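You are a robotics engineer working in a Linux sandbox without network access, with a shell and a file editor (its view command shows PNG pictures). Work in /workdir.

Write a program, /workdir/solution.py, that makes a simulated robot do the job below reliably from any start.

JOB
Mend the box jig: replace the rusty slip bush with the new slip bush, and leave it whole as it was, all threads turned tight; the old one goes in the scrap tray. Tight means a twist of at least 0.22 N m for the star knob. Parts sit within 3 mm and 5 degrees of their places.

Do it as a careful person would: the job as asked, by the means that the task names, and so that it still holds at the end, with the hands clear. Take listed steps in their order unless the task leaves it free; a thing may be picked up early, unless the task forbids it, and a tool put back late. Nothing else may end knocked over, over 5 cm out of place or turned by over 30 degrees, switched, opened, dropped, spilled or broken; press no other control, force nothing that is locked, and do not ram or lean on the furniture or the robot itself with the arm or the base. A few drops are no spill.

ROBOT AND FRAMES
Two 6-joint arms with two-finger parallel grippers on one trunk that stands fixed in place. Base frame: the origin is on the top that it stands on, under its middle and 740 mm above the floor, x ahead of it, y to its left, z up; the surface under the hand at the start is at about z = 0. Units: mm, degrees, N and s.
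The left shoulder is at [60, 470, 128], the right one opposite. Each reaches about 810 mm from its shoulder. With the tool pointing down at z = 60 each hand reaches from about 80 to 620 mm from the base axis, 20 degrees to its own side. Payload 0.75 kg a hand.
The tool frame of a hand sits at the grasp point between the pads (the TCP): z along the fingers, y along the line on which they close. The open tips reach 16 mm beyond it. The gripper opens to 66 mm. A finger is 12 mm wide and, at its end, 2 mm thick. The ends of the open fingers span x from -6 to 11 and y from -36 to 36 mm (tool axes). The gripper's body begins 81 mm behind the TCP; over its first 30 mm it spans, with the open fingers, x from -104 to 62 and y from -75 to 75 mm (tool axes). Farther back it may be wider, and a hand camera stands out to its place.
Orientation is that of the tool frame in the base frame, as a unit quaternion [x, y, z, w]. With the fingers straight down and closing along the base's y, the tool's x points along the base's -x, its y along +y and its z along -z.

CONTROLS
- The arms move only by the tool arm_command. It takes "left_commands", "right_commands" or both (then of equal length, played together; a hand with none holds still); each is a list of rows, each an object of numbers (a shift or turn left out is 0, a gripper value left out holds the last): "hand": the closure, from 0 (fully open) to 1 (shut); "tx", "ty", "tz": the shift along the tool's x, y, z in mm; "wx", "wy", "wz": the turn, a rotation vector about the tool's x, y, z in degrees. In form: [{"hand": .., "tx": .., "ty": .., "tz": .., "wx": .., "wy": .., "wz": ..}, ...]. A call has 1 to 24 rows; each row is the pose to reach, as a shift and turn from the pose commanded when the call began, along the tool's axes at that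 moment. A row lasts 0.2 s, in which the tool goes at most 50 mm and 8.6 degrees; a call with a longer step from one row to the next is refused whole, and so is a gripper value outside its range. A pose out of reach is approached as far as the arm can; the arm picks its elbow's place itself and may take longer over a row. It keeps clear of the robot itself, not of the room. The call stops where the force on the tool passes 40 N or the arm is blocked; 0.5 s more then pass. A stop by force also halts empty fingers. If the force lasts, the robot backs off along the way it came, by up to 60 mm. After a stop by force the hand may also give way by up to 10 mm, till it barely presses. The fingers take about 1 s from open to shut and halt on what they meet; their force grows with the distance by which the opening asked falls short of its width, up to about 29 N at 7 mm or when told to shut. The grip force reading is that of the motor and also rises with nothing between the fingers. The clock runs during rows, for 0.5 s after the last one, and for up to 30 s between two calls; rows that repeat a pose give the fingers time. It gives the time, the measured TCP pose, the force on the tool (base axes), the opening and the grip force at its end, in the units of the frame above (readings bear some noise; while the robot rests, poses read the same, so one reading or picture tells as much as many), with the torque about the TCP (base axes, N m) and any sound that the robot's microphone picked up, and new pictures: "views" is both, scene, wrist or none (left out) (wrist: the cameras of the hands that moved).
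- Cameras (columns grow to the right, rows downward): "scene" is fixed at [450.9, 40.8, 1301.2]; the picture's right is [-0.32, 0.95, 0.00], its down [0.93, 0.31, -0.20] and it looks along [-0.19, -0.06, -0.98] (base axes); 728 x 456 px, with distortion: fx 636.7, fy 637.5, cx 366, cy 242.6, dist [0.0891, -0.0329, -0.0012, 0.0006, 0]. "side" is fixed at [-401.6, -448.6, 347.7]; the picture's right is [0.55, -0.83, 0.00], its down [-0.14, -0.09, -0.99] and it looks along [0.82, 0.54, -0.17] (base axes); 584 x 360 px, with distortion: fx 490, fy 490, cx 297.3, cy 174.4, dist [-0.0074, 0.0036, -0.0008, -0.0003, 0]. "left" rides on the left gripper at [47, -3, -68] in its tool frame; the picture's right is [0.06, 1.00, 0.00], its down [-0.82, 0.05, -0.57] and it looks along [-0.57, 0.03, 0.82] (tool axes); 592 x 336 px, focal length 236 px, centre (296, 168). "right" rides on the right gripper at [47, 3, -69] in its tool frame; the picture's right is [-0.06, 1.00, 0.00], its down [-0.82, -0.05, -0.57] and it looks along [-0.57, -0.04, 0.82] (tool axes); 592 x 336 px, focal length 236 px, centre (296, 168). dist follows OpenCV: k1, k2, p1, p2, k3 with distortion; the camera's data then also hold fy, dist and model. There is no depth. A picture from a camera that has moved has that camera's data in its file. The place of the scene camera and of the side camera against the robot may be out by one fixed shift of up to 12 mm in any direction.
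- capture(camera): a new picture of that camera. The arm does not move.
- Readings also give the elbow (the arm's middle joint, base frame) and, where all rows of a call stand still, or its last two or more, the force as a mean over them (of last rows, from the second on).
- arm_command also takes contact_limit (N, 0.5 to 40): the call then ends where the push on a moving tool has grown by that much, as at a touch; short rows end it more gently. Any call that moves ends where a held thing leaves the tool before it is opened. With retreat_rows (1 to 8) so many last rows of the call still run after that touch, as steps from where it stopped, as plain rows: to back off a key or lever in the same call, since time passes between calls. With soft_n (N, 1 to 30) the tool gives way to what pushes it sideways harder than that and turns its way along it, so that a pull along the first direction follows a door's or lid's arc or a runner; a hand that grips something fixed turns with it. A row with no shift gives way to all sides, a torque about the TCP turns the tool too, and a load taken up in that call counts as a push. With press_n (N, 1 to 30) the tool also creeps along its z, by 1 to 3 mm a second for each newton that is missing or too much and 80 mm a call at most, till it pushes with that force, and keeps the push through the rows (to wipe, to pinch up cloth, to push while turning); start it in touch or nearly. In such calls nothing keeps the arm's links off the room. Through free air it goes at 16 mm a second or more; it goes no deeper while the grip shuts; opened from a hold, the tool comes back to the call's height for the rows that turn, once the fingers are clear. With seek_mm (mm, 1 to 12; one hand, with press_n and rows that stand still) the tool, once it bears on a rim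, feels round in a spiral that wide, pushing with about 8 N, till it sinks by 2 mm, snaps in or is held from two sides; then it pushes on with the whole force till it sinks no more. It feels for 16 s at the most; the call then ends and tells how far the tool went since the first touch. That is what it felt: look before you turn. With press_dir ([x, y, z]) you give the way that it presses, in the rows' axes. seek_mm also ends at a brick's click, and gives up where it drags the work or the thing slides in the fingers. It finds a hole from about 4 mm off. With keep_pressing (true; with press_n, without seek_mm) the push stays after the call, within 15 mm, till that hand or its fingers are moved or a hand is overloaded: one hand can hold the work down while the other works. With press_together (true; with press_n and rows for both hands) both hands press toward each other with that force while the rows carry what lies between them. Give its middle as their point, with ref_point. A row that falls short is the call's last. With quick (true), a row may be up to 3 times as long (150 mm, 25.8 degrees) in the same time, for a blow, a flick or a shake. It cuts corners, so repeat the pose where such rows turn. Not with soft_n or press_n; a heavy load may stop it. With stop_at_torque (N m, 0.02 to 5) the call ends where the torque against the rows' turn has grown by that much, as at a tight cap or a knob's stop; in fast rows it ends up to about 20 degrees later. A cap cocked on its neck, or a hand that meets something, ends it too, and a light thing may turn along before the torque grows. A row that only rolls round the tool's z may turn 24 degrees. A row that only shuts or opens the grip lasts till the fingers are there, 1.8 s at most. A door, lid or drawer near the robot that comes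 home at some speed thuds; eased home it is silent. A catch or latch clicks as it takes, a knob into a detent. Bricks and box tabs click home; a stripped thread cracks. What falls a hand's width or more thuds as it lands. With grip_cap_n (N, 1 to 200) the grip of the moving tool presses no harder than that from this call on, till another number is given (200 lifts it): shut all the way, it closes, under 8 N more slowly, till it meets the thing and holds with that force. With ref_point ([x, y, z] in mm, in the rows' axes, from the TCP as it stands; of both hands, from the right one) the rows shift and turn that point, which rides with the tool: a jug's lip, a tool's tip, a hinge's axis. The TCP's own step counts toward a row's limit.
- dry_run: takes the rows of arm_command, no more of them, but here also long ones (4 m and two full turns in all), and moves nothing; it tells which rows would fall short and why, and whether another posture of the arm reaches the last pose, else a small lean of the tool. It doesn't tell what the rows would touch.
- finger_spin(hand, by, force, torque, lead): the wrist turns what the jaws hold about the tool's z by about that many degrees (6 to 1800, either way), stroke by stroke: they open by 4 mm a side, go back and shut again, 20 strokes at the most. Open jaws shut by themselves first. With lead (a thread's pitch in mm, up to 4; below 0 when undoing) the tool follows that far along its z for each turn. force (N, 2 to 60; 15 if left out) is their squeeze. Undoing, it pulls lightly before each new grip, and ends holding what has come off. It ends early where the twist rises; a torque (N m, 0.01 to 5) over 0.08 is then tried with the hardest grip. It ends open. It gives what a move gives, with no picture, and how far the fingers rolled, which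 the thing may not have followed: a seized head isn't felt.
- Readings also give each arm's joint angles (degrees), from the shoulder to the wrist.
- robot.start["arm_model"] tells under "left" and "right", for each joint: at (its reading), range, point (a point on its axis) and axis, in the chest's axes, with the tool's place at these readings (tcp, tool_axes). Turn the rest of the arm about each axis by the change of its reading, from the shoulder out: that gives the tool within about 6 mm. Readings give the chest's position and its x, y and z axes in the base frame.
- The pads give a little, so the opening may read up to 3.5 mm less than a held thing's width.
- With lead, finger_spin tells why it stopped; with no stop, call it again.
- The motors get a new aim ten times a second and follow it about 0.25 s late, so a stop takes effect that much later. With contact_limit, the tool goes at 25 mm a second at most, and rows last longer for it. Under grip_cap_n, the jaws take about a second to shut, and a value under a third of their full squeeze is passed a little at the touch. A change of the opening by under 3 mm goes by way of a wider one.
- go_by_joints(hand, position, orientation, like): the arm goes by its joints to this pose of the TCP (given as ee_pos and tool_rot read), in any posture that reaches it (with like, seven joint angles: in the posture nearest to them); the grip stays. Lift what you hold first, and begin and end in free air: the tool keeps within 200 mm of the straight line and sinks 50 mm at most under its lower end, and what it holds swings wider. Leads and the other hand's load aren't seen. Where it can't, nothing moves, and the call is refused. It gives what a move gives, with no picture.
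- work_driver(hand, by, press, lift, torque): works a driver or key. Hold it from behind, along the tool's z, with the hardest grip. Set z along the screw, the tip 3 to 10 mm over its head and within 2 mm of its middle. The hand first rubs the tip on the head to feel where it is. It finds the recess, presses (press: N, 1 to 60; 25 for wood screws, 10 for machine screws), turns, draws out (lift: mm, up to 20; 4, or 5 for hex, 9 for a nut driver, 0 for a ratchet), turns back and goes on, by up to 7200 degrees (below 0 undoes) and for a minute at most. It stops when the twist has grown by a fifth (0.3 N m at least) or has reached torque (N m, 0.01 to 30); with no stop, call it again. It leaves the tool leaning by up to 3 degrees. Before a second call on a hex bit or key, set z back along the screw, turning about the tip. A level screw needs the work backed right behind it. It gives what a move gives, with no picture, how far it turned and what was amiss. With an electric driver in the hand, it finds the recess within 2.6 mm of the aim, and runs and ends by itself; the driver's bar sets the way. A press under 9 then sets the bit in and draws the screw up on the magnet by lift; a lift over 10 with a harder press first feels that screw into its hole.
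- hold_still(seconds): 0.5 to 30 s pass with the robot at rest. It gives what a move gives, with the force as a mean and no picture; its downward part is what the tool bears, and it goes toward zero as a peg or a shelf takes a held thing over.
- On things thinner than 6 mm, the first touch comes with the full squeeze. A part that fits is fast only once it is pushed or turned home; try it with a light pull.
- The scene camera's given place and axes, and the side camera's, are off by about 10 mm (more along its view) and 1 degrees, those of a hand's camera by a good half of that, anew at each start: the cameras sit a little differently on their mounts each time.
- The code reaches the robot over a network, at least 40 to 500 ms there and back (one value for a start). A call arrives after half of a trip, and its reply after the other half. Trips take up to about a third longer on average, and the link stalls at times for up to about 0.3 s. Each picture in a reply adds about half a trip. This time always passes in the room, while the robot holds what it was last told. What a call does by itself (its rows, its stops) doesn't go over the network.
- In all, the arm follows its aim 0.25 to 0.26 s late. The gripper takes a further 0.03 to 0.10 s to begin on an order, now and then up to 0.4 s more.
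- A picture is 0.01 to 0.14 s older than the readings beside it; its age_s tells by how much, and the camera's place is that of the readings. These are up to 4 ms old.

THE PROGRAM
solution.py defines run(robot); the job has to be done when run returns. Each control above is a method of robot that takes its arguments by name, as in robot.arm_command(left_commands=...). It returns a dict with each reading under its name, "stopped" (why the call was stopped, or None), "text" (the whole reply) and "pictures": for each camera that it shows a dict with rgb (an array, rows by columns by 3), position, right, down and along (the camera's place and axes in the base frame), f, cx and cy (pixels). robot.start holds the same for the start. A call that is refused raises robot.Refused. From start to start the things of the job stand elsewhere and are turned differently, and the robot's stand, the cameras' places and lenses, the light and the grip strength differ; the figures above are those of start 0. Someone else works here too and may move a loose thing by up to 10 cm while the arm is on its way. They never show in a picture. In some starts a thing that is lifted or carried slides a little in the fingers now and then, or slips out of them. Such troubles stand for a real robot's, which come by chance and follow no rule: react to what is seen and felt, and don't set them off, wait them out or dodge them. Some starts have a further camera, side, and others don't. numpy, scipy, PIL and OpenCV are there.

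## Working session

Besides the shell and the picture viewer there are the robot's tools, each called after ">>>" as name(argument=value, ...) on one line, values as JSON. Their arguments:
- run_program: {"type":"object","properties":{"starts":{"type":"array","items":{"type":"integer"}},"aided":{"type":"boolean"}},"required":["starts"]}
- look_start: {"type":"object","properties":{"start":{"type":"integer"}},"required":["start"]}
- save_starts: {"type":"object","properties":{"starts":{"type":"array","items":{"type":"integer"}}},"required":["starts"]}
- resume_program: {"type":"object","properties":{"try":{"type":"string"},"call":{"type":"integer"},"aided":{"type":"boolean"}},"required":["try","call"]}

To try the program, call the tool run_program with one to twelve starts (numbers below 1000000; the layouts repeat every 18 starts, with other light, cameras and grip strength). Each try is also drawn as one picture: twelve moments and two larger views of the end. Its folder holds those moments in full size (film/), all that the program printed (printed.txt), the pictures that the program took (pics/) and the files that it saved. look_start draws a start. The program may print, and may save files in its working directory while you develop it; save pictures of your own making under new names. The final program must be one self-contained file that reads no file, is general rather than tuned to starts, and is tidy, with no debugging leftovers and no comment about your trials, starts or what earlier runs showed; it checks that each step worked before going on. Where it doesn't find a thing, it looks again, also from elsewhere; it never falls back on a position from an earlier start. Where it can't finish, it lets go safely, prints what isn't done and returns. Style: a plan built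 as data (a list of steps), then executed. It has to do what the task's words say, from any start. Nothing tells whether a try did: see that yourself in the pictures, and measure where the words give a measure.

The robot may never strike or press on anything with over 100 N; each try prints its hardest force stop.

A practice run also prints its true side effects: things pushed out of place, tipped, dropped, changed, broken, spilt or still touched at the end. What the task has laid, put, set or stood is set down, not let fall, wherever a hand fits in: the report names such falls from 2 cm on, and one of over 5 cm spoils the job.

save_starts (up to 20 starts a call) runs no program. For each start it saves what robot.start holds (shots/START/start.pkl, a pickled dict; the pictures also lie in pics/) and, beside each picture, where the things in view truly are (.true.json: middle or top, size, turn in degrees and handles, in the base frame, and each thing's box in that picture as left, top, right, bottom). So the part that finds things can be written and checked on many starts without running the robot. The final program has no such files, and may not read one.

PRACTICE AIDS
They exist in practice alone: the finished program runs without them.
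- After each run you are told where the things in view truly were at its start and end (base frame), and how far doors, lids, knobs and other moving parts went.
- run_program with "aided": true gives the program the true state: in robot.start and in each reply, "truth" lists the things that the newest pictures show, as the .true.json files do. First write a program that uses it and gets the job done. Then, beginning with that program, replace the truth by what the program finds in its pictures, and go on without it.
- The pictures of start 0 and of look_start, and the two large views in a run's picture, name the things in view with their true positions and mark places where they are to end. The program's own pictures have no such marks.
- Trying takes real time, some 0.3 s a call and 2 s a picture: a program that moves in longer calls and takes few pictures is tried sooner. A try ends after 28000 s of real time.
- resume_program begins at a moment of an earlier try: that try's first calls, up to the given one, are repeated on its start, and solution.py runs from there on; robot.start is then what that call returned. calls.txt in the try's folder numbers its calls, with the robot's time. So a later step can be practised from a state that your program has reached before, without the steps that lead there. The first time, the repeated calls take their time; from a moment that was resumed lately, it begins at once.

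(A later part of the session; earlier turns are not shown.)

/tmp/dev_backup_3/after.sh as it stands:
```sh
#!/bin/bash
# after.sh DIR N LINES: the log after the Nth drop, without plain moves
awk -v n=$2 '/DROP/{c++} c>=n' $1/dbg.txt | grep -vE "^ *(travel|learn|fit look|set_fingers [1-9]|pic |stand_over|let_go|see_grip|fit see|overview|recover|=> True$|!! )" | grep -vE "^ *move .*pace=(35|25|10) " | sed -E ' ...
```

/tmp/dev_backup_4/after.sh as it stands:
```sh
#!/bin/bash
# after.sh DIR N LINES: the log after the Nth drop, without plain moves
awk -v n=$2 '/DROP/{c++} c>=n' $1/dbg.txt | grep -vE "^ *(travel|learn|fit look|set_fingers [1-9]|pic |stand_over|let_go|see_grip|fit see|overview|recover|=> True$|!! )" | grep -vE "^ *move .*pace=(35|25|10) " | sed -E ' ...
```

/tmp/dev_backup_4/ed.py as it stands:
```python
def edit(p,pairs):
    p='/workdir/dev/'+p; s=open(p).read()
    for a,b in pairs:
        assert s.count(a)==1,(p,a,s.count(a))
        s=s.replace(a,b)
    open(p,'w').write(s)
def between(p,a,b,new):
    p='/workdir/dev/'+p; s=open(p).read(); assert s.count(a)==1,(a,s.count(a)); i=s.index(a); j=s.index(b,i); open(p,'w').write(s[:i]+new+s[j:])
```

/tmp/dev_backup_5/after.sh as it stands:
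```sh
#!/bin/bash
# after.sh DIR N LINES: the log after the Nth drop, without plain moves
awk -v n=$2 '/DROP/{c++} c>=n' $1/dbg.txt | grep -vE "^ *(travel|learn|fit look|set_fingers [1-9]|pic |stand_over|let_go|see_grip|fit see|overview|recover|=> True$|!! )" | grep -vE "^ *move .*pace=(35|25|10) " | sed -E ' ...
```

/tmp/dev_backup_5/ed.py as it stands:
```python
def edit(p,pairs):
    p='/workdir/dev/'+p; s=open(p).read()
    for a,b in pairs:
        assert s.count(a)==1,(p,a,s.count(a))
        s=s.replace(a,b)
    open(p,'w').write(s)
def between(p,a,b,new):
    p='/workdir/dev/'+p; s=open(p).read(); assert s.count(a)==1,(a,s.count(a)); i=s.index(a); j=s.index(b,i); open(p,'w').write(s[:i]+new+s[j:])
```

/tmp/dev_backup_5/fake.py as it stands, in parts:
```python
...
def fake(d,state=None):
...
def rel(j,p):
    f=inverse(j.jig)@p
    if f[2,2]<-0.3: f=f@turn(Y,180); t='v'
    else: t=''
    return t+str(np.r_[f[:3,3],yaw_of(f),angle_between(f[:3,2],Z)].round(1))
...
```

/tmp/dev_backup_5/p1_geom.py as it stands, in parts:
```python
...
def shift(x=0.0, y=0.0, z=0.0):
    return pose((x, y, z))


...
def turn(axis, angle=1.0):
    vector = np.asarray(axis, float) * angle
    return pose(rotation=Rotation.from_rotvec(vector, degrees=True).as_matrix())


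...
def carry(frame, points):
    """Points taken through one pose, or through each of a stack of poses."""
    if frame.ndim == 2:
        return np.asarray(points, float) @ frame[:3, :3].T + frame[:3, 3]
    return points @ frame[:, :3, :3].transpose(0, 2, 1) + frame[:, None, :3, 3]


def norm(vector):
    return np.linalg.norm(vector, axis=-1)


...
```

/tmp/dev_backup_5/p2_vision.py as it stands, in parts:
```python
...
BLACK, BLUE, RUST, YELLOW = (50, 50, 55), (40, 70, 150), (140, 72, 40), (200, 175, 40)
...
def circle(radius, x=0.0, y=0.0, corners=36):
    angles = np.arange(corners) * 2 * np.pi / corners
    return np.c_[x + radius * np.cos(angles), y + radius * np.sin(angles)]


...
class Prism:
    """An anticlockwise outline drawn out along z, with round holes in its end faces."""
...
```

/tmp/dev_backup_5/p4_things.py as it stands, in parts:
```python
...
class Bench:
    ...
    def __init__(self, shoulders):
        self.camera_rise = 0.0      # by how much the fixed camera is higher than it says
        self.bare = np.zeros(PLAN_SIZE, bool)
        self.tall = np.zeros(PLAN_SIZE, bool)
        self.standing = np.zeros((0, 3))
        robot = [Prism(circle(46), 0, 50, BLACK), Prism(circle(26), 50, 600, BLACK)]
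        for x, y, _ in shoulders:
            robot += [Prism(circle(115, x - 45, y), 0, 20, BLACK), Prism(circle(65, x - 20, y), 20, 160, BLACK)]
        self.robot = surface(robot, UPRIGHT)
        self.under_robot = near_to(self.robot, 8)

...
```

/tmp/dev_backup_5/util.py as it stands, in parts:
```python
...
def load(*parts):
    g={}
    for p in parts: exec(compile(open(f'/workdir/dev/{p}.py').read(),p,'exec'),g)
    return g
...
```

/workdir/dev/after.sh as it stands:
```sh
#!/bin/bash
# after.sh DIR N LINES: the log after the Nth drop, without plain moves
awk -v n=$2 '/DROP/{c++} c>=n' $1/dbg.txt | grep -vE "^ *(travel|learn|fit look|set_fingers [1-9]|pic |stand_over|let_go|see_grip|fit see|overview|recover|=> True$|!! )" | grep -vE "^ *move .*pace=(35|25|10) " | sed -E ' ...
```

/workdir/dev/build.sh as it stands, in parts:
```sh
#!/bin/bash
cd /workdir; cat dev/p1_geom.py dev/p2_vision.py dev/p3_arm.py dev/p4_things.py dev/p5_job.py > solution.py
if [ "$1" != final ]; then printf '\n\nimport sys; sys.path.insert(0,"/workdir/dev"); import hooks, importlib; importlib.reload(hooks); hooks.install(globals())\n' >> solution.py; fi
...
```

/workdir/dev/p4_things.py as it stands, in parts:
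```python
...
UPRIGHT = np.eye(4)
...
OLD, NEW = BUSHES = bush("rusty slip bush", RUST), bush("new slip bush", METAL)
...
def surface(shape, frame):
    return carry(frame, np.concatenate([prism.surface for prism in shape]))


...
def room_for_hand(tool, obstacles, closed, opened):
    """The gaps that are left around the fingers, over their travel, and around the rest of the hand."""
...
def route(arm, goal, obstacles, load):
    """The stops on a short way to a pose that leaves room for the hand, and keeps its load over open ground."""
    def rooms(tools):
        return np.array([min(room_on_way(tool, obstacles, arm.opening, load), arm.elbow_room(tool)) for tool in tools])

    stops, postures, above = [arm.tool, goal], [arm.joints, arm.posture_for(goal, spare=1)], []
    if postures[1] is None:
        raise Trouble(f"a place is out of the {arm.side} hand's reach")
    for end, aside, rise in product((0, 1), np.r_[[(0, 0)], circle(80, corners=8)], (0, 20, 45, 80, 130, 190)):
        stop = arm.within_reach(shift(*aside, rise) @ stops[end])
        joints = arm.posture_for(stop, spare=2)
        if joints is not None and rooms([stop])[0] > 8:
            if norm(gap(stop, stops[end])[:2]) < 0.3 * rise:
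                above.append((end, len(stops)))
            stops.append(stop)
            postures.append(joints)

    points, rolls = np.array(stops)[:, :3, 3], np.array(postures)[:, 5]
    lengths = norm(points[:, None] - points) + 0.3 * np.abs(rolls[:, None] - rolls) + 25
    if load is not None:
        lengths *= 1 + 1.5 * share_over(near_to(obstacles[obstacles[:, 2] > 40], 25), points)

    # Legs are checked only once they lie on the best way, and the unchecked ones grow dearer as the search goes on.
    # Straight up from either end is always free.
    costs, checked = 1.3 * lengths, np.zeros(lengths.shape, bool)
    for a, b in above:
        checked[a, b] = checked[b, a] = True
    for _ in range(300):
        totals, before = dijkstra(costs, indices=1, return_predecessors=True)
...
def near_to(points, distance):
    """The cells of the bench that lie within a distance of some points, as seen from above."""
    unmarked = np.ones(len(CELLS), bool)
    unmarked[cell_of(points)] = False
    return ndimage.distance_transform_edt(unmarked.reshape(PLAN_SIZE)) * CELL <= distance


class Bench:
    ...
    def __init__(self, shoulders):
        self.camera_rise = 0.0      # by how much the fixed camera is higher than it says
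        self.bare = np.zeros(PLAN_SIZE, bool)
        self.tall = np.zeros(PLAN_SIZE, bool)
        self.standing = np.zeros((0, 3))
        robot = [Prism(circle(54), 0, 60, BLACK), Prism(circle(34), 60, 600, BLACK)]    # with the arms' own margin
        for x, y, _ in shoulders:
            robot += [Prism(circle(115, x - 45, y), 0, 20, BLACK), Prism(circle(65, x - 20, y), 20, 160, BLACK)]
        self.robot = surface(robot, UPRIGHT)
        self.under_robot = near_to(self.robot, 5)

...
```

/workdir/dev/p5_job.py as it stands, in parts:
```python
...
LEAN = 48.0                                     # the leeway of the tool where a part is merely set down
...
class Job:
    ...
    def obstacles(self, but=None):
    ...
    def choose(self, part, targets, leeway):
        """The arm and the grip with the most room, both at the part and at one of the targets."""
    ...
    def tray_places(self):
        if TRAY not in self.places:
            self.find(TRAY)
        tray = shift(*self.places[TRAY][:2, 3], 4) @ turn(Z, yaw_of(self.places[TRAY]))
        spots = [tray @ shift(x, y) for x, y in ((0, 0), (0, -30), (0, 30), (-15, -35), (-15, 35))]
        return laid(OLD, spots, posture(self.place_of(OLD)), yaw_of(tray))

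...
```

>>> run_program(starts=[223,224,232,233,234,235,236,237], aided=true)

```text
start 223: the program ran to its end; ended at 351 s after 160 calls; force stops 0; side effects: slip bush old was dropped, not set down; picture: runs/031_start223/film.png
truly, at the start (base frame, mm): slip bush middle [222.0, 2.0, 62.0], turned -90.0 degrees; slip bush middle [222.0, -38.0, 62.0], turned -90.0 degrees; new slip bush middle [153.0, -177.0, 18.0], turned -126.0 degrees; slip bush middle [222.0, -142.0, 62.0], turned -90.0 degrees; keeper bar middle [222.0, -70.0, 85.0], turned -90.0 degrees; star knob middle [222.0, -70.0, 102.0], turned -90.0 degrees; rusty slip bush middle [222.0, -102.0, 62.0], turned -90.0 degrees; scrap tray top [192.0, 200.0, 4.0], turned -90.0 degrees; leaflet middle [440.0, -29.0, 133.0], turned -106.0 degrees; scrap tray middle [192.0, 200.0, 18.0], turned -90.0 degrees
truly, at the end (base frame, mm): slip bush middle [222.0, 2.0, 62.0], turned -90.0 degrees; slip bush middle [222.0, -38.0, 62.0], turned -90.0 degrees; new slip bush middle [153.0, -177.0, 18.0], turned -126.0 degrees; slip bush middle [222.0, -142.0, 62.0], turned -90.0 degrees; keeper bar middle [301.0, -346.0, 5.0], turned -90.0 degrees; star knob middle [107.0, -123.0, 12.0], turned 1.0 degrees; rusty slip bush middle [59.0, -25.0, 12.0], turned -87.0 degrees; scrap tray top [192.0, 200.0, 4.0], turned -90.0 degrees; dust cap middle [328.0, 585.0, 9.0], turned 0.0 degrees; dust cap middle [266.0, 585.0, 9.0], turned 0.0 degrees; dust cap middle [204.0, 585.0, 9.0], turned 0.0 degrees; cream clamp block middle [323.0, 694.0, 8.0], turned -90.0 degrees; brown clamp block middle [323.0, 748.0, 12.0], turned -90.0 degrees; cream clamp block middle [157.0, 694.0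, 8.0], turned -90.0 degrees; brown clamp block middle [157.0, 748.0, 12.0], turned -90.0 degrees; black clamp block middle [323.0, 802.0, 9.0], turned -90.0 degrees
Trying to put the rusty bush in the scrap tray: the rusty slip bush has slipped out of the fingers.
Trying to put the rusty bush in the scrap tray: no hand can get at the rusty slip bush.
Trying to put the rusty bush in the scrap tray: no hand can get at the rusty slip bush.
Trying to put the rusty bush in the scrap tray: no hand can get at the rusty slip bush.
Trying to put the rusty bush in the scrap tray: no hand can get at the rusty slip bush.
Trying to put the rusty bush in the scrap tray: no hand can get at the rusty slip bush.
Not done: put the rusty bush in the scrap tray; fit the new bush; put the keeper bar back; start the star knob on its thread.

start 224: the program ran to its end; ended at 320 s after 144 calls; force stops 0; side effects: none; picture: runs/031_start224/film.png
truly, at the start (base frame, mm): slip bush middle [222.0, 52.0, 62.0], turned -90.0 degrees; slip bush middle [222.0, 12.0, 62.0], turned -90.0 degrees; new slip bush middle [151.0, -139.0, 18.0], turned -33.0 degrees; slip bush middle [222.0, -92.0, 62.0], turned -90.0 degrees; keeper bar middle [222.0, -20.0, 85.0], turned -90.0 degrees; star knob middle [222.0, -20.0, 102.0], turned -90.0 degrees; rusty slip bush middle [222.0, -52.0, 62.0], turned -90.0 degrees; scrap tray top [192.0, 250.0, 4.0], turned -90.0 degrees; leaflet middle [424.0, 15.0, 133.0], turned -92.0 degrees; scrap tray middle [192.0, 250.0, 18.0], turned -90.0 degrees
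truly, at the end (base frame, mm): slip bush middle [222.0, 52.0, 62.0], turned -90.0 degrees; slip bush middle [222.0, 12.0, 62.0], turned -90.0 degrees; new slip bush middle [135.0, -234.0, 12.0], turned -76.0 degrees; slip bush middle [222.0, -92.0, 62.0], turned -90.0 degrees; keeper bar middle [34.0, -46.0, 5.0], turned -53.0 degrees; star knob middle [73.0, -148.0, 12.0], turned 79.0 degrees; rusty slip bush middle [222.0, -52.0, 62.0], turned -90.0 degrees; scrap tray top [192.0, 250.0, 4.0], turned -90.0 degrees; dust cap middle [328.0, 635.0, 9.0], turned 0.0 degrees; dust cap middle [266.0, 635.0, 9.0], turned 0.0 degrees; dust cap middle [204.0, 635.0, 9.0], turned 0.0 degrees; dust cap middle [142.0, 635.0, 9.0], turned 0.0 degrees; cream clamp block middle [323.0, 744.0, 8.0], turned -90.0 degrees; scrap tray middle [192.0, 250.0, 18.0], turned -90.0 degrees; brown clamp block middle [323.0, 798.0, 12.0], turned -90.0 degrees; cream clamp block middle [157.0, 744.0, 8.0], turned -90.0 degrees
Trying to set the keeper bar aside: the keeper bar has slipped out of the fingers.
Trying to set the keeper bar aside: no hand can get at the keeper bar.
Trying to set the keeper bar aside: no hand can get at the keeper bar.
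Trying to set the keeper bar aside: no hand can get at the keeper bar.
Trying to set the keeper bar aside: no hand can get at the keeper bar.
Trying to set the keeper bar aside: no hand can get at the keeper bar.
Not done: set the keeper bar aside; find the rusty bush; put the rusty bush in the scrap tray; fit the new bush; put the keeper bar back; start the star knob on its thread.

start 232: the program ran to its end; ended at 803 s after 342 calls; force stops 0; side effects: none; picture: runs/031_start232/film.png
truly, at the start (base frame, mm): slip bush middle [172.0, 52.0, 62.0], turned -90.0 degrees; slip bush middle [172.0, 12.0, 62.0], turned -90.0 degrees; new slip bush middle [213.0, -180.0, 18.0], turned -112.0 degrees; slip bush middle [172.0, -92.0, 62.0], turned -90.0 degrees; keeper bar middle [172.0, -20.0, 85.0], turned -90.0 degrees; star knob middle [172.0, -20.0, 102.0], turned -90.0 degrees; rusty slip bush middle [172.0, -52.0, 62.0], turned -90.0 degrees; scrap tray top [142.0, 250.0, 4.0], turned -90.0 degrees; leaflet middle [386.0, 13.0, 133.0], turned -86.0 degrees; scrap tray middle [142.0, 250.0, 18.0], turned -90.0 degrees
truly, at the end (base frame, mm): slip bush middle [172.0, 52.0, 62.0], turned -90.0 degrees; slip bush middle [172.0, 12.0, 62.0], turned -90.0 degrees; new slip bush middle [287.0, -100.0, 12.0], turned -175.0 degrees; slip bush middle [172.0, -92.0, 62.0], turned -90.0 degrees; keeper bar middle [265.0, -260.0, 5.0], turned -90.0 degrees; star knob middle [66.0, -173.0, 12.0], turned 72.0 degrees; rusty slip bush middle [144.0, 249.0, 22.0], turned -75.0 degrees; scrap tray top [142.0, 250.0, 4.0], turned -90.0 degrees; dust cap middle [278.0, 635.0, 9.0], turned 0.0 degrees; cream clamp block middle [273.0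, 744.0, 8.0], turned -90.0 degrees; scrap tray middle [142.0, 250.0, 18.0], turned -90.0 degrees; brown clamp block middle [273.0, 798.0, 12.0], turned -90.0 degrees; cream clamp block middle [107.0, 744.0, 8.0], turned -90.0 degrees
Trying to put the rusty bush in the scrap tray: the rusty slip bush has slipped out of the fingers.
Trying to fit the new bush: the new slip bush has slipped out of the fingers.
Trying to fit the new bush: the new slip bush is nowhere to be seen.
Not done: fit the new bush; put the keeper bar back; start the star knob on its thread.

start 233: the program ran to its end; ended at 728 s after 386 calls; force stops 0; side effects: jig knob is still touched; picture: runs/031_start233/film.png
truly, at the start (base frame, mm): slip bush middle [322.0, -48.0, 62.0], turned -90.0 degrees; slip bush middle [322.0, -88.0, 62.0], turned -90.0 degrees; new slip bush middle [399.0, -104.0, 18.0], turned -27.0 degrees; slip bush middle [322.0, -192.0, 62.0], turned -90.0 degrees; keeper bar middle [322.0, -120.0, 85.0], turned -90.0 degrees; star knob middle [322.0, -120.0, 102.0], turned -90.0 degrees; rusty slip bush middle [322.0, -152.0, 62.0], turned -90.0 degrees; scrap tray top [292.0, 150.0, 4.0], turned -90.0 degrees; scrap tray middle [292.0, 150.0, 18.0], turned -90.0 degrees; leaflet middle [561.0, -231.0, 133.0], turned -92.0 degrees
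truly, at the end (base frame, mm): slip bush middle [322.0, -48.0, 62.0], turned -90.0 degrees; slip bush middle [322.0, -88.0, 62.0], turned -90.0 degrees; new slip bush middle [322.0, -152.0, 62.0], turned 154.0 degrees; slip bush middle [322.0, -192.0, 62.0], turned -90.0 degrees; keeper bar middle [322.0, -120.0, 85.0], turned -90.0 degrees; star knob middle [322.0, -120.0, 108.0], turned -88.0 degrees; rusty slip bush middle [293.0, 144.0, 16.0], turned -180.0 degrees; scrap tray top [292.0, 151.0, 4.0], turned -90.0 degrees; leaflet middle [561.0, -231.0, 133.0], turned -92.0 degrees; dust cap middle [304.0, 535.0, 9.0], turned 0.0 degrees; dust cap middle [366.0, 535.0, 9.0], turned 0.0 degrees; scrap tray middle [292.0, 151.0, 18.0], turned -90.0 degrees; dust cap middle [242.0, 535.0, 9.0], turned 0.0 degrees; dust cap middle [428.0, 535.0, 9.0], turned 0.0 degrees; cream clamp block middle [257.0, 644.0, 8.0], turned -90.0 degrees; cream clamp block middle [423.0, 644.0, 8.0], turned -90.0 degrees
Trying to undo the star knob: the star knob has slipped out of the fingers.
Trying to set the star knob aside: the star knob has slipped out of the fingers.
Trying to set the keeper bar aside: the keeper bar has slipped out of the fingers.
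Trying to put the rusty bush in the scrap tray: the rusty slip bush has slipped out of the fingers.
Trying to fit the new bush: the new slip bush has slipped out of the fingers.
Trying to put the keeper bar back: the keeper bar has slipped out of the fingers.
Trying to start the star knob on its thread: the star knob has slipped out of the fingers.
The jig is mended.

start 234: the program ran to its end; ended at 731 s after 367 calls; force stops 0; side effects: jig knob is still touched; picture: runs/031_start234/film.png
truly, at the start (base frame, mm): slip bush middle [322.0, -48.0, 62.0], turned -90.0 degrees; slip bush middle [322.0, -88.0, 62.0], turned -90.0 degrees; new slip bush middle [251.0, -80.0, 18.0], turned -9.0 degrees; slip bush middle [322.0, -192.0, 62.0], turned -90.0 degrees; keeper bar middle [322.0, -120.0, 85.0], turned -90.0 degrees; star knob middle [322.0, -120.0, 102.0], turned -90.0 degrees; rusty slip bush middle [322.0, -152.0, 62.0], turned -90.0 degrees; scrap tray top [292.0, 150.0, 4.0], turned -90.0 degrees; leaflet middle [515.0, -175.0, 133.0], turned -104.0 degrees; scrap tray middle [292.0, 150.0, 18.0], turned -90.0 degrees
truly, at the end (base frame, mm): slip bush middle [322.0, -48.0, 62.0], turned -90.0 degrees; slip bush middle [322.0, -88.0, 62.0], turned -90.0 degrees; new slip bush middle [322.0, -152.0, 62.0], turned -176.0 degrees; slip bush middle [322.0, -192.0, 62.0], turned -90.0 degrees; keeper bar middle [321.0, -120.0, 85.0], turned -90.0 degrees; star knob middle [322.0, -120.0, 108.0], turned -15.0 degrees; rusty slip bush middle [288.0, 122.0, 16.0], turned 90.0 degrees; scrap tray top [293.0, 151.0, 4.0], turned -90.0 degrees; leaflet middle [515.0, -175.0, 133.0], turned -104.0 degrees; dust cap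 middle [304.0, 535.0, 9.0], turned 0.0 degrees; dust cap middle [366.0, 535.0, 9.0], turned 0.0 degrees; dust cap middle [242.0, 535.0, 9.0], turned 0.0 degrees; scrap tray middle [293.0, 151.0, 18.0], turned -90.0 degrees; dust cap middle [428.0, 535.0, 9.0], turned 0.0 degrees; cream clamp block middle [257.0, 644.0, 8.0], turned -90.0 degrees; cream clamp block middle [423.0, 644.0, 8.0], turned -90.0 degrees
Trying to set the keeper bar aside: the keeper bar has slipped out of the fingers.
Trying to put the rusty bush in the scrap tray: the rusty slip bush has slipped out of the fingers.
Trying to put the rusty bush in the scrap tray: the right hand has met something on its way.
Trying to fit the new bush: the new slip bush has slipped out of the fingers.
Trying to put the keeper bar back: the keeper bar has slipped out of the fingers.
Trying to start the star knob on its thread: the star knob has slipped out of the fingers.
The jig is mended.

start 235: the program ran to its end; ended at 675 s after 328 calls; force stops 0; side effects: none; picture: runs/031_start235/film.png
truly, at the start (base frame, mm): slip bush middle [222.0, 102.0, 62.0], turned -90.0 degrees; slip bush middle [222.0, 62.0, 62.0], turned -90.0 degrees; new slip bush middle [148.0, -261.0, 18.0], turned 105.0 degrees; slip bush middle [222.0, -42.0, 62.0], turned -90.0 degrees; keeper bar middle [222.0, 30.0, 85.0], turned -90.0 degrees; star knob middle [222.0, 30.0, 102.0], turned -90.0 degrees; rusty slip bush middle [222.0, -2.0, 62.0], turned -90.0 degrees; scrap tray top [192.0, 300.0, 4.0], turned -90.0 degrees; leaflet middle [450.0, -80.0, 133.0], turned -98.0 degrees; scrap tray middle [192.0, 300.0, 18.0], turned -90.0 degrees
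truly, at the end (base frame, mm): slip bush middle [222.0, 102.0, 62.0], turned -90.0 degrees; slip bush middle [222.0, 62.0, 62.0], turned -90.0 degrees; new slip bush middle [148.0, -261.0, 18.0], turned 105.0 degrees; slip bush middle [222.0, -42.0, 62.0], turned -90.0 degrees; keeper bar middle [94.0, 215.0, 5.0], turned -71.0 degrees; star knob middle [66.0, 145.0, 12.0], turned -1.0 degrees; rusty slip bush middle [60.0, 8.0, 12.0], turned -97.0 degrees; scrap tray top [192.0, 300.0, 4.0], turned -90.0 degrees; dust cap middle [328.0, 685.0, 9.0], turned 0.0 degrees; dust cap middle [266.0, 685.0, 9.0], turned 0.0 degrees; scrap tray middle [192.0, 300.0, 18.0], turned -90.0 degrees; dust cap middle [142.0, 685.0, 9.0], turned 0.0 degrees; cream clamp block middle [323.0, 794.0, 8.0], turned -90.0 degrees
Trying to set the keeper bar aside: the keeper bar has slipped out of the fingers.
Trying to put the rusty bush in the scrap tray: the rusty slip bush has slipped out of the fingers.
Trying to put the rusty bush in the scrap tray: no hand can get at the rusty slip bush.
Trying to put the rusty bush in the scrap tray: no hand can get at the rusty slip bush.
Trying to put the rusty bush in the scrap tray: no hand can get at the rusty slip bush.
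Trying to put the rusty bush in the scrap tray: no hand can get at the rusty slip bush.
Trying to put the rusty bush in the scrap tray: no hand can get at the rusty slip bush.
Not done: put the rusty bush in the scrap tray; fit the new bush; put the keeper bar back; start the star knob on its thread.

start 236: the program ran to its end; ended at 640 s after 326 calls; force stops 0; side effects: jig knob is still touched; picture: runs/031_start236/film.png
truly, at the start (base frame, mm): slip bush middle [222.0, 2.0, 62.0], turned -90.0 degrees; slip bush middle [222.0, -38.0, 62.0], turned -90.0 degrees; new slip bush middle [215.0, -360.0, 18.0], turned 78.0 degrees; slip bush middle [222.0, -142.0, 62.0], turned -90.0 degrees; keeper bar middle [222.0, -70.0, 85.0], turned -90.0 degrees; star knob middle [222.0, -70.0, 102.0], turned -90.0 degrees; rusty slip bush middle [222.0, -102.0, 62.0], turned -90.0 degrees; scrap tray top [192.0, 200.0, 4.0], turned -90.0 degrees; scrap tray middle [192.0, 200.0, 18.0], turned -90.0 degrees; leaflet middle [433.0, -165.0, 133.0], turned -75.0 degrees
truly, at the end (base frame, mm): slip bush middle [222.0, 2.0, 62.0], turned -90.0 degrees; slip bush middle [222.0, -38.0, 62.0], turned -90.0 degrees; new slip bush middle [222.0, -102.0, 62.0], turned 86.0 degrees; slip bush middle [222.0, -142.0, 62.0], turned -90.0 degrees; keeper bar middle [223.0, -69.0, 85.0], turned -90.0 degrees; star knob middle [222.0, -70.0, 108.0], turned -150.0 degrees; rusty slip bush middle [190.0, 192.0, 16.0], turned 180.0 degrees; scrap tray top [192.0, 200.0, 4.0], turned -90.0 degrees; leaflet middle [433.0, -165.0, 133.0], turned -75.0 degrees; scrap tray middle [192.0, 200.0, 18.0], turned -90.0 degrees; dust cap middle [328.0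, 585.0, 9.0], turned 0.0 degrees; dust cap middle [266.0, 585.0, 9.0], turned 0.0 degrees; dust cap middle [204.0, 585.0, 9.0], turned 0.0 degrees; dust cap middle [142.0, 585.0, 9.0], turned 0.0 degrees; cream clamp block middle [323.0, 694.0, 8.0], turned -90.0 degrees; cream clamp block middle [157.0, 694.0, 8.0], turned -90.0 degrees
Trying to set the keeper bar aside: the keeper bar has slipped out of the fingers.
Trying to put the rusty bush in the scrap tray: the rusty slip bush has slipped out of the fingers.
Trying to fit the new bush: the new slip bush has slipped out of the fingers.
Trying to put the keeper bar back: the keeper bar has slipped out of the fingers.
Trying to start the star knob on its thread: the star knob has slipped out of the fingers.
The jig is mended.

start 237: the program ran to its end; ended at 560 s after 290 calls; force stops 0; side effects: jig knob is still touched; picture: runs/031_start237/film.png
truly, at the start (base frame, mm): slip bush middle [322.0, -48.0, 62.0], turned -90.0 degrees; slip bush middle [322.0, -88.0, 62.0], turned -90.0 degrees; new slip bush middle [303.0, -440.0, 12.0], turned 1.0 degrees; slip bush middle [322.0, -192.0, 62.0], turned -90.0 degrees; keeper bar middle [322.0, -120.0, 85.0], turned -90.0 degrees; star knob middle [322.0, -120.0, 102.0], turned -90.0 degrees; rusty slip bush middle [322.0, -152.0, 62.0], turned -90.0 degrees; scrap tray top [292.0, 150.0, 4.0], turned -90.0 degrees; scrap tray middle [292.0, 150.0, 18.0], turned -90.0 degrees; leaflet middle [514.0, -20.0, 133.0], turned -84.0 degrees
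truly, at the end (base frame, mm): slip bush middle [322.0, -48.0, 62.0], turned -90.0 degrees; slip bush middle [322.0, -88.0, 62.0], turned -90.0 degrees; new slip bush middle [322.0, -152.0, 62.0], turned -12.0 degrees; slip bush middle [322.0, -192.0, 62.0], turned -90.0 degrees; keeper bar middle [321.0, -121.0, 85.0], turned -90.0 degrees; star knob middle [322.0, -120.0, 108.0], turned -159.0 degrees; rusty slip bush middle [278.0, 187.0, 22.0], turned -105.0 degrees; scrap tray top [292.0, 152.0, 4.0], turned -90.0 degrees; leaflet middle [514.0, -20.0, 133.0], turned -84.0 degrees; dust cap middle [304.0, 535.0, 9.0], turned 0.0 degrees; dust cap middle [366.0, 535.0, 9.0], turned 0.0 degrees; dust cap middle [242.0, 535.0, 9.0], turned 0.0 degrees; scrap tray middle [292.0, 152.0, 18.0], turned -90.0 degrees; dust cap middle [428.0, 535.0, 9.0], turned 0.0 degrees; cream clamp block middle [257.0, 644.0, 8.0], turned -90.0 degrees; cream clamp block middle [423.0, 644.0, 8.0], turned -90.0 degrees
Trying to fit the new bush: the new slip bush has slipped out of the fingers.
Trying to put the keeper bar back: the keeper bar has slipped out of the fingers.
Trying to start the star knob on its thread: the star knob has slipped out of the fingers.
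The jig is mended.
```

```bash
cd /workdir; grep -n -B22 -A3 "keeper bar has slipped" runs/031_start224/dbg.txt | cut -c1-210 | head -60; dev/after.sh runs/031_start232 2 40 200
```

```text
157-        pic 14 #80
158-        learn [ 0.6   0.51 -0.35 -0.05  0.72 -0.05] (0.93, 322) sd [0.38 0.22 0.55 0.2  0.32 0.14]
159-      => True [-0.1  0.2 79.4 -0.   0.1] TRUE ([0.0, 0.0, 85.0], -90.0, 0)
160-      move v[-0.1  3.1 98.4 90.   0.1] pace=12.00 => #81 r v[-0.3  3.6 96.9 89.9  0.2] op 38.4 F[0.7, 1.7, 2.0] Tz -0.03
161-      set_fingers 0  => #82 r v[ 0.1  3.3 95.8 89.9  0.2] op 21.8 F[0.9, 2.9, 7.8] Tz -0.01
162-      lift_out keeper bar v[-235.3   22.3   16.4   89.9    0.3] 
163-        move v[  0.1   3.3 129.8  89.9   0.2] pace=4 free=False contact_limit=30 => #83 r v[  0.4   2.1 123.7  90.1   1. ] op 21.8 F[0.1, 0.4, -5.9] Tz 0.0
164-        see_grip  
165-          pic 15 #84
166-          fit see_grip (0.95, 217)
167-        => held [ 3.1   0.01 16.22  0.1  -0.27 90.1 ] at [  0.3  -1.3 107.5  -0.    0.8] TRUE ([0.0, -1.0, 113.0], -90.0, 1)
168-    => True
169-  set_down ([-178.5 -169.8    0.    20.     0. ],[-166.5 -214.8    0.    20.     0. ],[-100.5   16.2    0.    -0.     0. ],[-100.5   64.2    0.    -0.     0. ]..) 
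170-    carry_over ([-178.5 -169.8    0.    20.     0. ],[-166.5 -214.8    0.    20.     0. ],[-100.5   16.2    0.    -0.     0. ],[-100.5   64.2    0.    -0.     0. ]..) 35 
171-      travel v[-179.5 -166.9   51.2  110.1    0.3] 
172-        DROP (4, 'keeper bar') at [-35.3  -2.2 112.    0.1   1.3]
173-        SLIDE? keeper bar [ 3.   -0.28 11.2 ] -> [ 22.7  151.76 125.06] tilt 1 -> 180
174-        MOVED new slip bush [ -71. -119.   18.] -> [ -94. -184.   12.] tilt 90 call 86
175-        MOVED star knob [-138. -124.   12.] -> [-149. -128.   12.] tilt 0 call 86
176-        MOVED new slip bush [ -94. -184.   12.] -> [ -87. -214.   12.] tilt 90 call 87
177-        LANDED ([-188.0, -26.0, 5.0], -53.0, 180) opening 0.0
178-        move v[-79.6   2.1 143.7  90.1   1. ] v[-122.9 -110.3  131.2  110.1    0.3] v[-179.5 -166.9   51.2  110.1    0.3] pace=25 => #88 r v[-35.3   0.8 128.5  90.2   1.7] op 0.0 F[-0.2, -0.1, 0.6] Tz -0.01
179:      !! travel Trouble('the keeper bar has slipped out of the fingers')
180:    !! carry_over Trouble('the keeper bar has slipped out of the fingers')
181:  !! set_down Trouble('the keeper bar has slipped out of the fingers')
182:!! set_aside Trouble('the keeper bar has slipped out of the fingers')
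183:PRINT Trying to set the keeper bar aside: the keeper bar has slipped out of the fingers.
184-recover  
185-  let_go  
186-    set_fingers 14.00  => #90 r v[-35.5   0.8 128.5  90.2   1.7] op 13.9 F[-0.6, -0.4, -0.8] Tz 0.02
DROP (7, 'new slip bush') at [49.3 -32.7 78.5 74.8 0.1]
SLIDE? new slip bush [1.24 0.65 23.9 ] -> [30. -76.1 107.44] tilt 1 -> 90
LANDED ([115.0, -80.0, 12.0], -175.0, 90) opening 0.0
PRINT Trying to fit the new bush: the new slip bush has slipped out of the fingers.
STATE 7 after call 163 real 447 cpu 41 clock 340.6
fit new slip bush 
find new slip bush 
fell_back new slip bush 
sight new slip bush 
=> False [-0. -32. 44. -0. 0.] TRUE ([115.0, -80.0, 12.0], -175.0, 90)
search new slip bush ((0.36,[114.7 145.5 12.1 -84.2 90. ]),(0.29,v[2.2 -64.4 115.9 9.7 0.1]))
sight new slip bush 0 
track new slip bush (0.15,[115.2 151. 12.3 85.1 90. ])
search new slip bush ((0.23,v[110.8 153.3 36. 0.2 0.1]),(0.19,[184.6 293. 12. -129.8 90. ]))
=> False [114.7 145.5 12.1 -84.2 90. ] TRUE ([115.0, -80.0, 12.0], -175.0, 90)
search new slip bush ((0.45,[-140.9 60.3 12. 177.7 90. ]),(0.35,[-124.8 40.2 12. -87.3 90. ]))
sight new slip bush 0 
track new slip bush (0.00,[-140.4 65.2 11.9 24. 90. ])
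search new slip bush ((0.19,v[-32.1 -149.4 36.4 0.9 0. ]),(0.16,[-48.1 -127.7 10.4 -0.2 0.1]))
=> False [-140.9 60.3 12. 177.7 90. ] TRUE ([115.0, -80.0, 12.0], -175.0, 90)
sight new slip bush 0 
track new slip bush (0.04,[-128.5 28.8 12. 83.8 90. ])
search new slip bush ((0.25,[6.6 -13.6 74.1 -122.2 89.9]),(0.19,[-6.7 -1. 72.9 -71.4 90. ]))
=> False [-124.8 40.2 12. -87.3 90. ] TRUE ([115.0, -80.0, 12.0], -175.0, 90)
search new slip bush ((0.36,[105.9 195.4 11.8 -127.8 90. ]),(0.29,[149.8 -52.5 13.5 -1.2 90.1]))
sight new slip bush 0 
track new slip bush (0.12,[109.1 192.4 12.5 -100.3 90. ])
search new slip bush ((0.38,[109. 201.3 11.6 -87.8 90.3]),(0.20,[119.7 191.6 11.4 -97.2 90. ]))
=> False [105.9 195.4 11.8 -127.8 90. ] TRUE ([115.0, -80.0, 12.0], -175.0, 90)
search new slip bush ((0.43,[116.8 190.8 0.1 1.7 0.1]),(0.40,v[114.6 217.6 35.7 0.9 0.1]))
sight new slip bush 0 
track new slip bush (0.13,v[110.2 223.5 36.3 4.2 0.1])
search new slip bush ((0.26,[110.8 118.9 11.9 108.5 90. ]),(0.25,[113.6 144.5 11.4 94.2 90.1]))
=> False v[114.6 217.6 35.7 0.9 0.1] TRUE ([115.0, -80.0, 12.0], -175.0, 90)
search new slip bush ((0.45,[110.3 201. 12.2 -90.5 90.3]),(0.43,[143.9 -81.4 11.6 22.5 90.1]))
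sight new slip bush 0 
track new slip bush (0.30,[145.4 -75.9 11.3 17.8 90.1])
search new slip bush ((0.33,[125.2 -85.4 11.5 -79.1 90. ]),(0.33,[136.1 -148.7 12.4 97.1 90.4]))
=> False [143.9 -81.4 11.6 22.5 90.1] TRUE ([115.0, -80.0, 12.0], -175.0, 90)
sight new slip bush 0 
```

View /workdir/runs/031_start232/film.png

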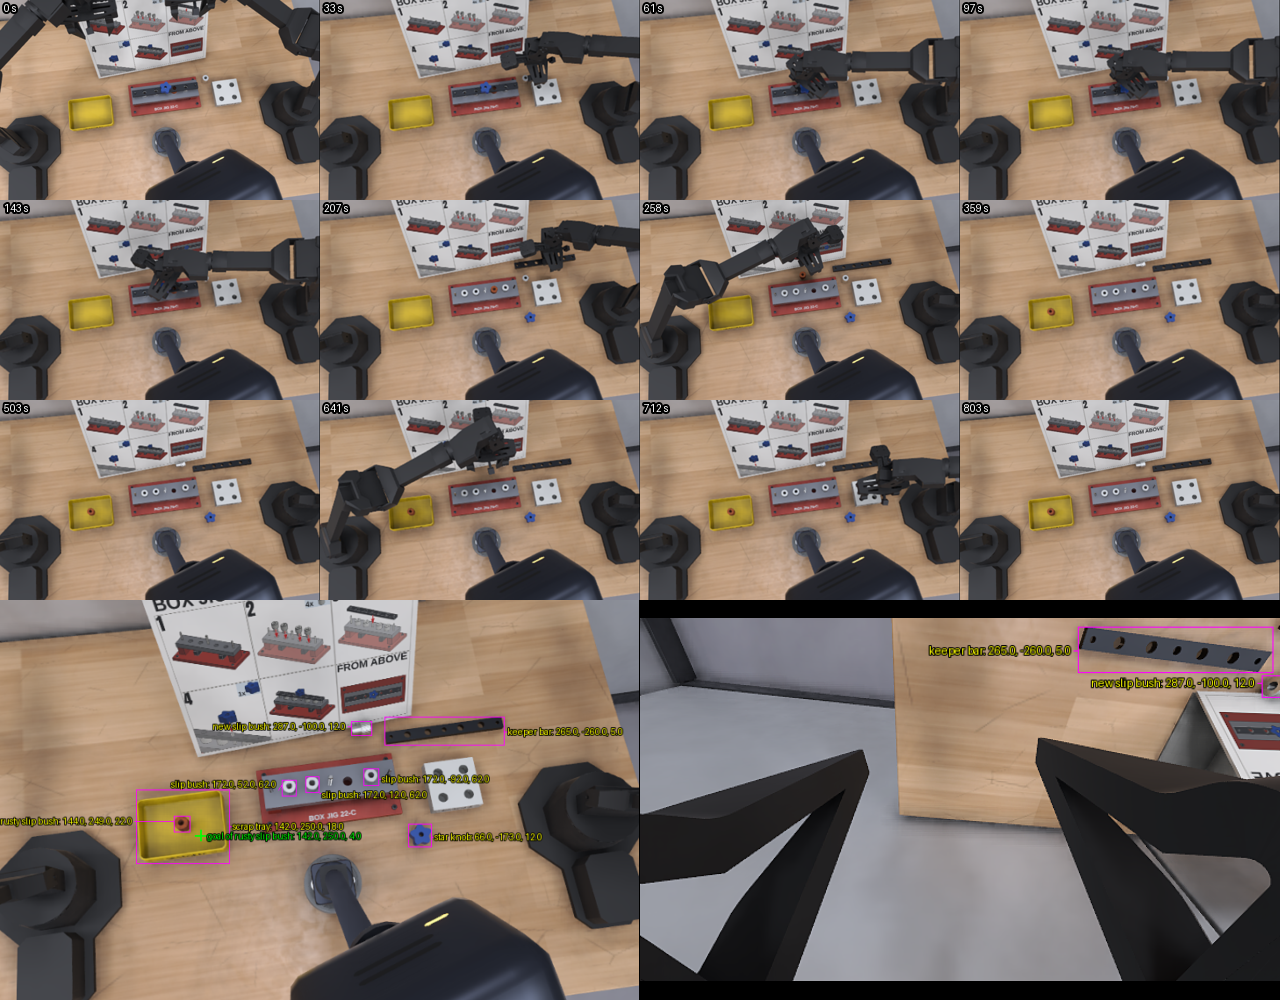

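```bash
cd /workdir/dev; grep -A4 -E "DROP \(6" ../runs/031_start223/dbg.txt ../runs/031_start235/dbg.txt | cut -c1-200; grep -m6 "=> True \[" <(sed -n '/DROP (6/,$p' ../runs/031_start223/dbg.txt);  grep -m6 "=> True \[" <(sed -n '/DROP (6/,$p' ../runs/031_start235/dbg.txt); ls ../runs/031_start223/*.pkl ../runs/031_start235/*.pkl
```

```text
../runs/031_start223/dbg.txt:      DROP (6, 'rusty slip bush') at [-65.2  63.2  92.6 -77.    1.4]
../runs/031_start223/dbg.txt-      SLIDE? rusty slip bush [-4.16 -0.96 16.53] -> [-59.51 -98.6   97.63] tilt 1 -> 90
../runs/031_start223/dbg.txt-      LANDED ([-163.0, 45.0, 12.0], -87.0, 90) opening 0.0
../runs/031_start223/dbg.txt-      move v[-78.3 -39.9 129.9 -74.7  36.2] v[-32.8 281.3 116.  -88.7  37.1] pace=25 => #112 r v[-63.4  58.6 126.6 -77.4  35.8] op 0.0 F[-0.9, -3.7, -0.9] Tz -0.06
../runs/031_start223/dbg.txt-    !! travel Trouble('the rusty slip bush has slipped out of the fingers')
--
../runs/031_start235/dbg.txt:      DROP (6, 'rusty slip bush') at [-33.1 -27.8  78.8 -75.2   4.6]
../runs/031_start235/dbg.txt-      SLIDE? rusty slip bush [ 3.81  0.   21.79] -> [  45.61 -123.12  104.56] tilt 0 -> 90
../runs/031_start235/dbg.txt-      LANDED ([-162.0, -22.0, 12.0], -97.0, 90) opening 0.0
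../runs/031_start235/dbg.txt-      move v[-78.7 -34.7 116.  -75.1   0.3] v[-27.8 263.4 121.5 -60.4   4.7] pace=25 => #134 l v[-31.3 -35.7 116.7 -75.3   0.4] op 0.0 F[1.0, -6.8, -0.3] Tz -0.01
../runs/031_start235/dbg.txt-    !! travel Trouble('the rusty slip bush has slipped out of the fingers')
    => True [-181.8   46.    10.5 -170.4   90. ] TRUE ([-163.0, 45.0, 12.0], -87.0, 90)
    => True [-180.3   39.1    9.8 -175.7   90.1] TRUE ([-163.0, 45.0, 12.0], -87.0, 90)
    => True [-180.2   40.4   10.6 -174.2   90.2] TRUE ([-163.0, 45.0, 12.0], -87.0, 90)
    => True [-180.4   38.2    9.8 -179.5   90.1] TRUE ([-163.0, 45.0, 12.0], -87.0, 90)
    => True [-146.2  -15.1   10.1  178.5   89.9] TRUE ([-162.0, -22.0, 12.0], -97.0, 90)
    => True [-146.7  -18.8   11.9  -17.9   90. ] TRUE ([-162.0, -22.0, 12.0], -97.0, 90)
    => True [-146.6  -15.5    9.3  177.5   90. ] TRUE ([-162.0, -22.0, 12.0], -97.0, 90)
../runs/031_start223/log.pkl
../runs/031_start223/state_0_0.pkl
../runs/031_start223/state_1_5.pkl
../runs/031_start223/state_2_12.pkl
../runs/031_start223/state_3_72.pkl
../runs/031_start223/state_4_80.pkl
../runs/031_start223/state_5_95.pkl
../runs/031_start223/state_6_115.pkl
../runs/031_start223/state_6_127.pkl
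../runs/031_start223/state_6_135.pkl
../runs/031_start223/state_6_143.pkl
../runs/031_start223/state_6_151.pkl
../runs/031_start223/state_6_98.pkl
../runs/031_start235/log.pkl
../runs/031_start235/state_0_0.pkl
../runs/031_start235/state_1_5.pkl
../runs/031_start235/state_2_12.pkl
../runs/031_start235/state_3_73.pkl
../runs/031_start235/state_4_81.pkl
../runs/031_start235/state_4_95.pkl
../runs/031_start235/state_5_120.pkl
../runs/031_start235/state_6_123.pkl
../runs/031_start235/state_6_137.pkl
../runs/031_start235/state_6_216.pkl
../runs/031_start235/state_6_229.pkl
../runs/031_start235/state_6_306.pkl
../runs/031_start235/state_6_319.pkl
```

```bash
cd /workdir/dev; cat > t26.py <<'E'
from t20 import *
T,F=pickle.load(open('/tmp/bound.pkl','rb'))
for fr,fh,pr in [(46,50,26),(46,50,34),(46,50,38),(48,70,34),(46,80,34),(46,100,32),(46,50,42)]:
    ob=surface([Prism(circle(fr),0,fh,BLACK),Prism(circle(pr),fh,600,BLACK)],UPRIGHT)
    r=np.array([min(room_for_hand(t,ob,23,39)) for t in T if t[0,3]>-70])
    print(fr,fh,pr,'unsafe',(r>0.5).mean().round(2),np.percentile(r,[10,50,75,90,95,98]).round(0))
    for d,s,p in (('031_start223','6_115',(-180.3,39.1,-175.7)),('031_start235','6_137',(-146.6,-15.5,177.5))):
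        j=fake(d,s); j.hold=None; j.seated.discard(OLD)
        j.bench.robot=np.r_[ob,j.bench.robot[norm(j.bench.robot[:,:2])>100]]
        p=j.jig@shift(p[0],p[1],12)@turn(Z,p[2])@turn(Y,90)
        # head outward or inward, as truly seen
        if d[-3:]=='223': p=j.jig@shift(-180.3,39.1,12)@turn(Z,4.3)@turn(Y,90)
        j.places[OLD]=p
        c=j.choose(OLD,j.tray_places(),LEAN)
        print('    ',d,carry(p,18*Z).round(),j.arm.error[6:].round(),c and (round(c.merit,1),c.arm.side,rel(j,c.place@c.grip)))
E
python t26.py
```

```text
46 50 26 unsafe 0.33 [-26.  -5.   3.   8.  10.  15.]
     031_start223 [ 49. -46.  12.] [-13. -15.   0.] (np.float64(24.1), 'left', 'v[-148.3   41.5   19.2    4.3   12. ]')
     031_start235 [52. 29. 12.] [-5. 18.  3.] (np.float64(11.4), 'left', 'v[-151.3  -15.3   20.2  177.5   36. ]')
46 50 34 unsafe 0.2 [-32. -11.  -2.   4.   9.  11.]
     031_start223 [ 49. -46.  12.] [-13. -15.   0.] (np.float64(17.2), 'left', 'v[-148.2   39.6   19.     7.4   19.1]')
     031_start235 [52. 29. 12.] [-5. 18.  3.] (np.float64(8.6), 'left', 'v[-151.3  -15.3   20.2  177.5   36. ]')
46 50 38 unsafe 0.14 [-31. -14.  -5.   4.   8.  10.]
     031_start223 [ 49. -46.  12.] [-13. -15.   0.] (np.float64(16.9), 'left', 'v[-148.2   39.6   19.     7.4   19.1]')
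     031_start235 [52. 29. 12.] [-5. 18.  3.] None
48 70 34 unsafe 0.18 [-32. -11.  -3.   3.   9.  11.]
     031_start223 [ 49. -46.  12.] [-13. -15.   0.] (np.float64(17.2), 'left', 'v[-148.2   39.6   19.     7.4   19.1]')
     031_start235 [52. 29. 12.] [-5. 18.  3.] (np.float64(8.4), 'left', 'v[-151.3  -15.3   20.2  177.5   36. ]')
46 80 34 unsafe 0.18 [-32. -11.  -3.   4.   9.  11.]
     031_start223 [ 49. -46.  12.] [-13. -15.   0.] (np.float64(17.2), 'left', 'v[-148.2   39.6   19.     7.4   19.1]')
     031_start235 [52. 29. 12.] [-5. 18.  3.] (np.float64(8.3), 'left', 'v[-151.3  -15.3   20.2  177.5   36. ]')
46 100 32 unsafe 0.14 [-31. -11.  -4.   2.   7.   9.]
     031_start223 [ 49. -46.  12.] [-13. -15.   0.] (np.float64(17.4), 'left', 'v[-150.6   41.3   20.2 -175.7   36. ]')
     031_start235 [52. 29. 12.] [-5. 18.  3.] (np.float64(9.2), 'left', 'v[-151.3  -15.3   20.2  177.5   36. ]')
46 50 42 unsafe 0.13 [-32. -15.  -8.   2.   6.   9.]
     031_start223 [ 49. -46.  12.] [-13. -15.   0.] (np.float64(15.9), 'left', 'v[-148.2   39.6   19.     7.4   19.1]')
     031_start235 [52. 29. 12.] [-5. 18.  3.] None
```

```bash
cd /workdir/dev; python - <<'E'
from ed import *
edit('p4_things.py',[("""        robot = [Prism(circle(54), 0, 60, BLACK), Prism(circle(34), 60, 600, BLACK)]    # with the arms' own margin
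""","""        robot = [Prism(circle(46), 0, 100, BLACK), Prism(circle(32), 100, 600, BLACK)]    # with the arms' own margin
"""),("near_to(self.robot, 5)","near_to(self.robot, 8)"),
("circle(80, corners=8)","circle(95, corners=8)"),
("near_to(obstacles[obstacles[:, 2] > 40], 25)","near_to(obstacles, 20)")])
E
cat t23.py; python t23.py
```

```text
from fake import *
import time
def put(j,arm,tool):
    q=arm.posture_for(tool,spare=1); r=arm.forward(q)[0]; L=j.link.last
    L[arm.side+'_ee_pos']=r[:3,3].tolist(); L[arm.side+'_tool_rot']=Rotation.from_matrix(r[:3,:3]).as_quat().tolist()
    a=np.zeros(7); a[JOINTS]=q*arm.signs; L[arm.side+'_joint angles']=a.tolist(); L[arm.side+'_opening']=23
def sh(j,p): return str((inverse(j.jig)@p)[:3,3].round().astype(int))
for d in sorted(glob.glob('/workdir/runs/028_start*'))[::1]:
    for step,part in ((6,OLD),(7,NEW)):
        j=fake(d,glob.glob(d+f'/state_{step}_*')[0].split('state_')[1][:-4])
        tg=j.tray_places() if part is OLD else [j.seat_of(NEW)]
        if posture(j.places[part]): continue
        c=j.choose(part,tg,LEAN if part is OLD else part.leeway)
        if c is None: print(d[-3:],part.name[:3],'via bench'); continue
        j.arm=c.arm; put(j,c.arm,lifted(c.place@c.grip,32)); j.hold=Hold(c.arm,part,c.grip); j.seated.discard(part)
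        p=j.option(c.arm,part,c.grip,tg,j.obstacles(),c.arm.joints[5]).place
        t=time.process_time(); r=route(c.arm,c.arm.within_reach(lifted(p@c.grip,80 if part is OLD else 34)),j.obstacles(),surface(part.shape,inverse(c.grip)))
        print(d[-3:],part.name[:3],c.arm.side[0],f'{time.process_time()-t:.1f}s',*[sh(j,s@inverse(c.grip)) for s in [c.arm.tool]+r])
210 rus r 1.2s [  0 -32  76] [  0 -32 121] [ -2  63 156] [-27 267  84]
210 new r 0.5s [89 13 33] [ 95 -30  78] [  0 -32  78]
211 rus l 1.0s [  0 -32  76] [-95 -33  96] [-95 -33  76] [-98 200  84] [-31 268  84]
211 new r 0.5s [ 93 -68  33] [ 95 -31  78] [  0 -32  78]
212 rus l 1.1s [  0 -32  76] [  0 -32 121] [  1  63 121] [-29 269  84]
212 new r 0.5s [ 83 -85  33] [ 80 -52  78] [  0 -32  78]
213 rus l 1.4s [  0 -32  76] [ 95 -33  76] [ 65 270  84] [-30 271  84]
213 new r 0.6s [  72 -142   33] [ 95 -33  78] [  0 -32  78]
214 rus l 2.3s [  0 -32  76] [  0 -32 121] [ -1  63 121] [-27 177 129] [-29 272  84]
214 new r 1.3s [  41 -160   34] [107 -92  79] [ 95 -31  78] [  0 -32  78]
215 rus r 3.1s [  0 -32  76] [-95 -32 121] [-100  281  104] [-30 241  84]
215 new r 0.5s [79 15 33] [ 95 -32  78] [  0 -32  78]
216 rus r 3.1s [  0 -32  76] [  0 -32 121] [-28 144 104] [-29 239  84]
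216 new r 0.7s [-74  40  41] [-95 -33  78] [  0 -32  78]
217 rus l 1.4s [  0 -32  76] [  0 -32 121] [ -1  63 121] [-31 269  84]
217 new r 0.5s [ -73 -291   32] [-140 -224   52] [-95 -33  78] [  0 -32  78]
218 rus r 2.3s [  0 -32  76] [  0 -32 121] [-67  36  96] [-28 263  84]
218 new r 1.9s [ -12 -290   33] [  56 -223   53] [  67 -100   98] [  0 -32  98] [  0 -32  78]
219 rus r 1.6s [  0 -32  76] [  0 -32 121] [-32 144 129] [-32 239  84]
220 rus l 0.9s [  0 -32  76] [ -6 -22 121] [  0  63 121] [-29 271  84]
220 new r 1.1s [-109 -206   33] [-176 -139   78] [  0 -32  78]
221 rus l 0.9s [  0 -32  76] [ -1 -29 121] [  0  63 121] [-28 270  84]
221 new r 1.0s [  13 -145   33] [  80 -212   53] [ 80 -78  78] [ 95 -32  78] [  0 -32  78]
```

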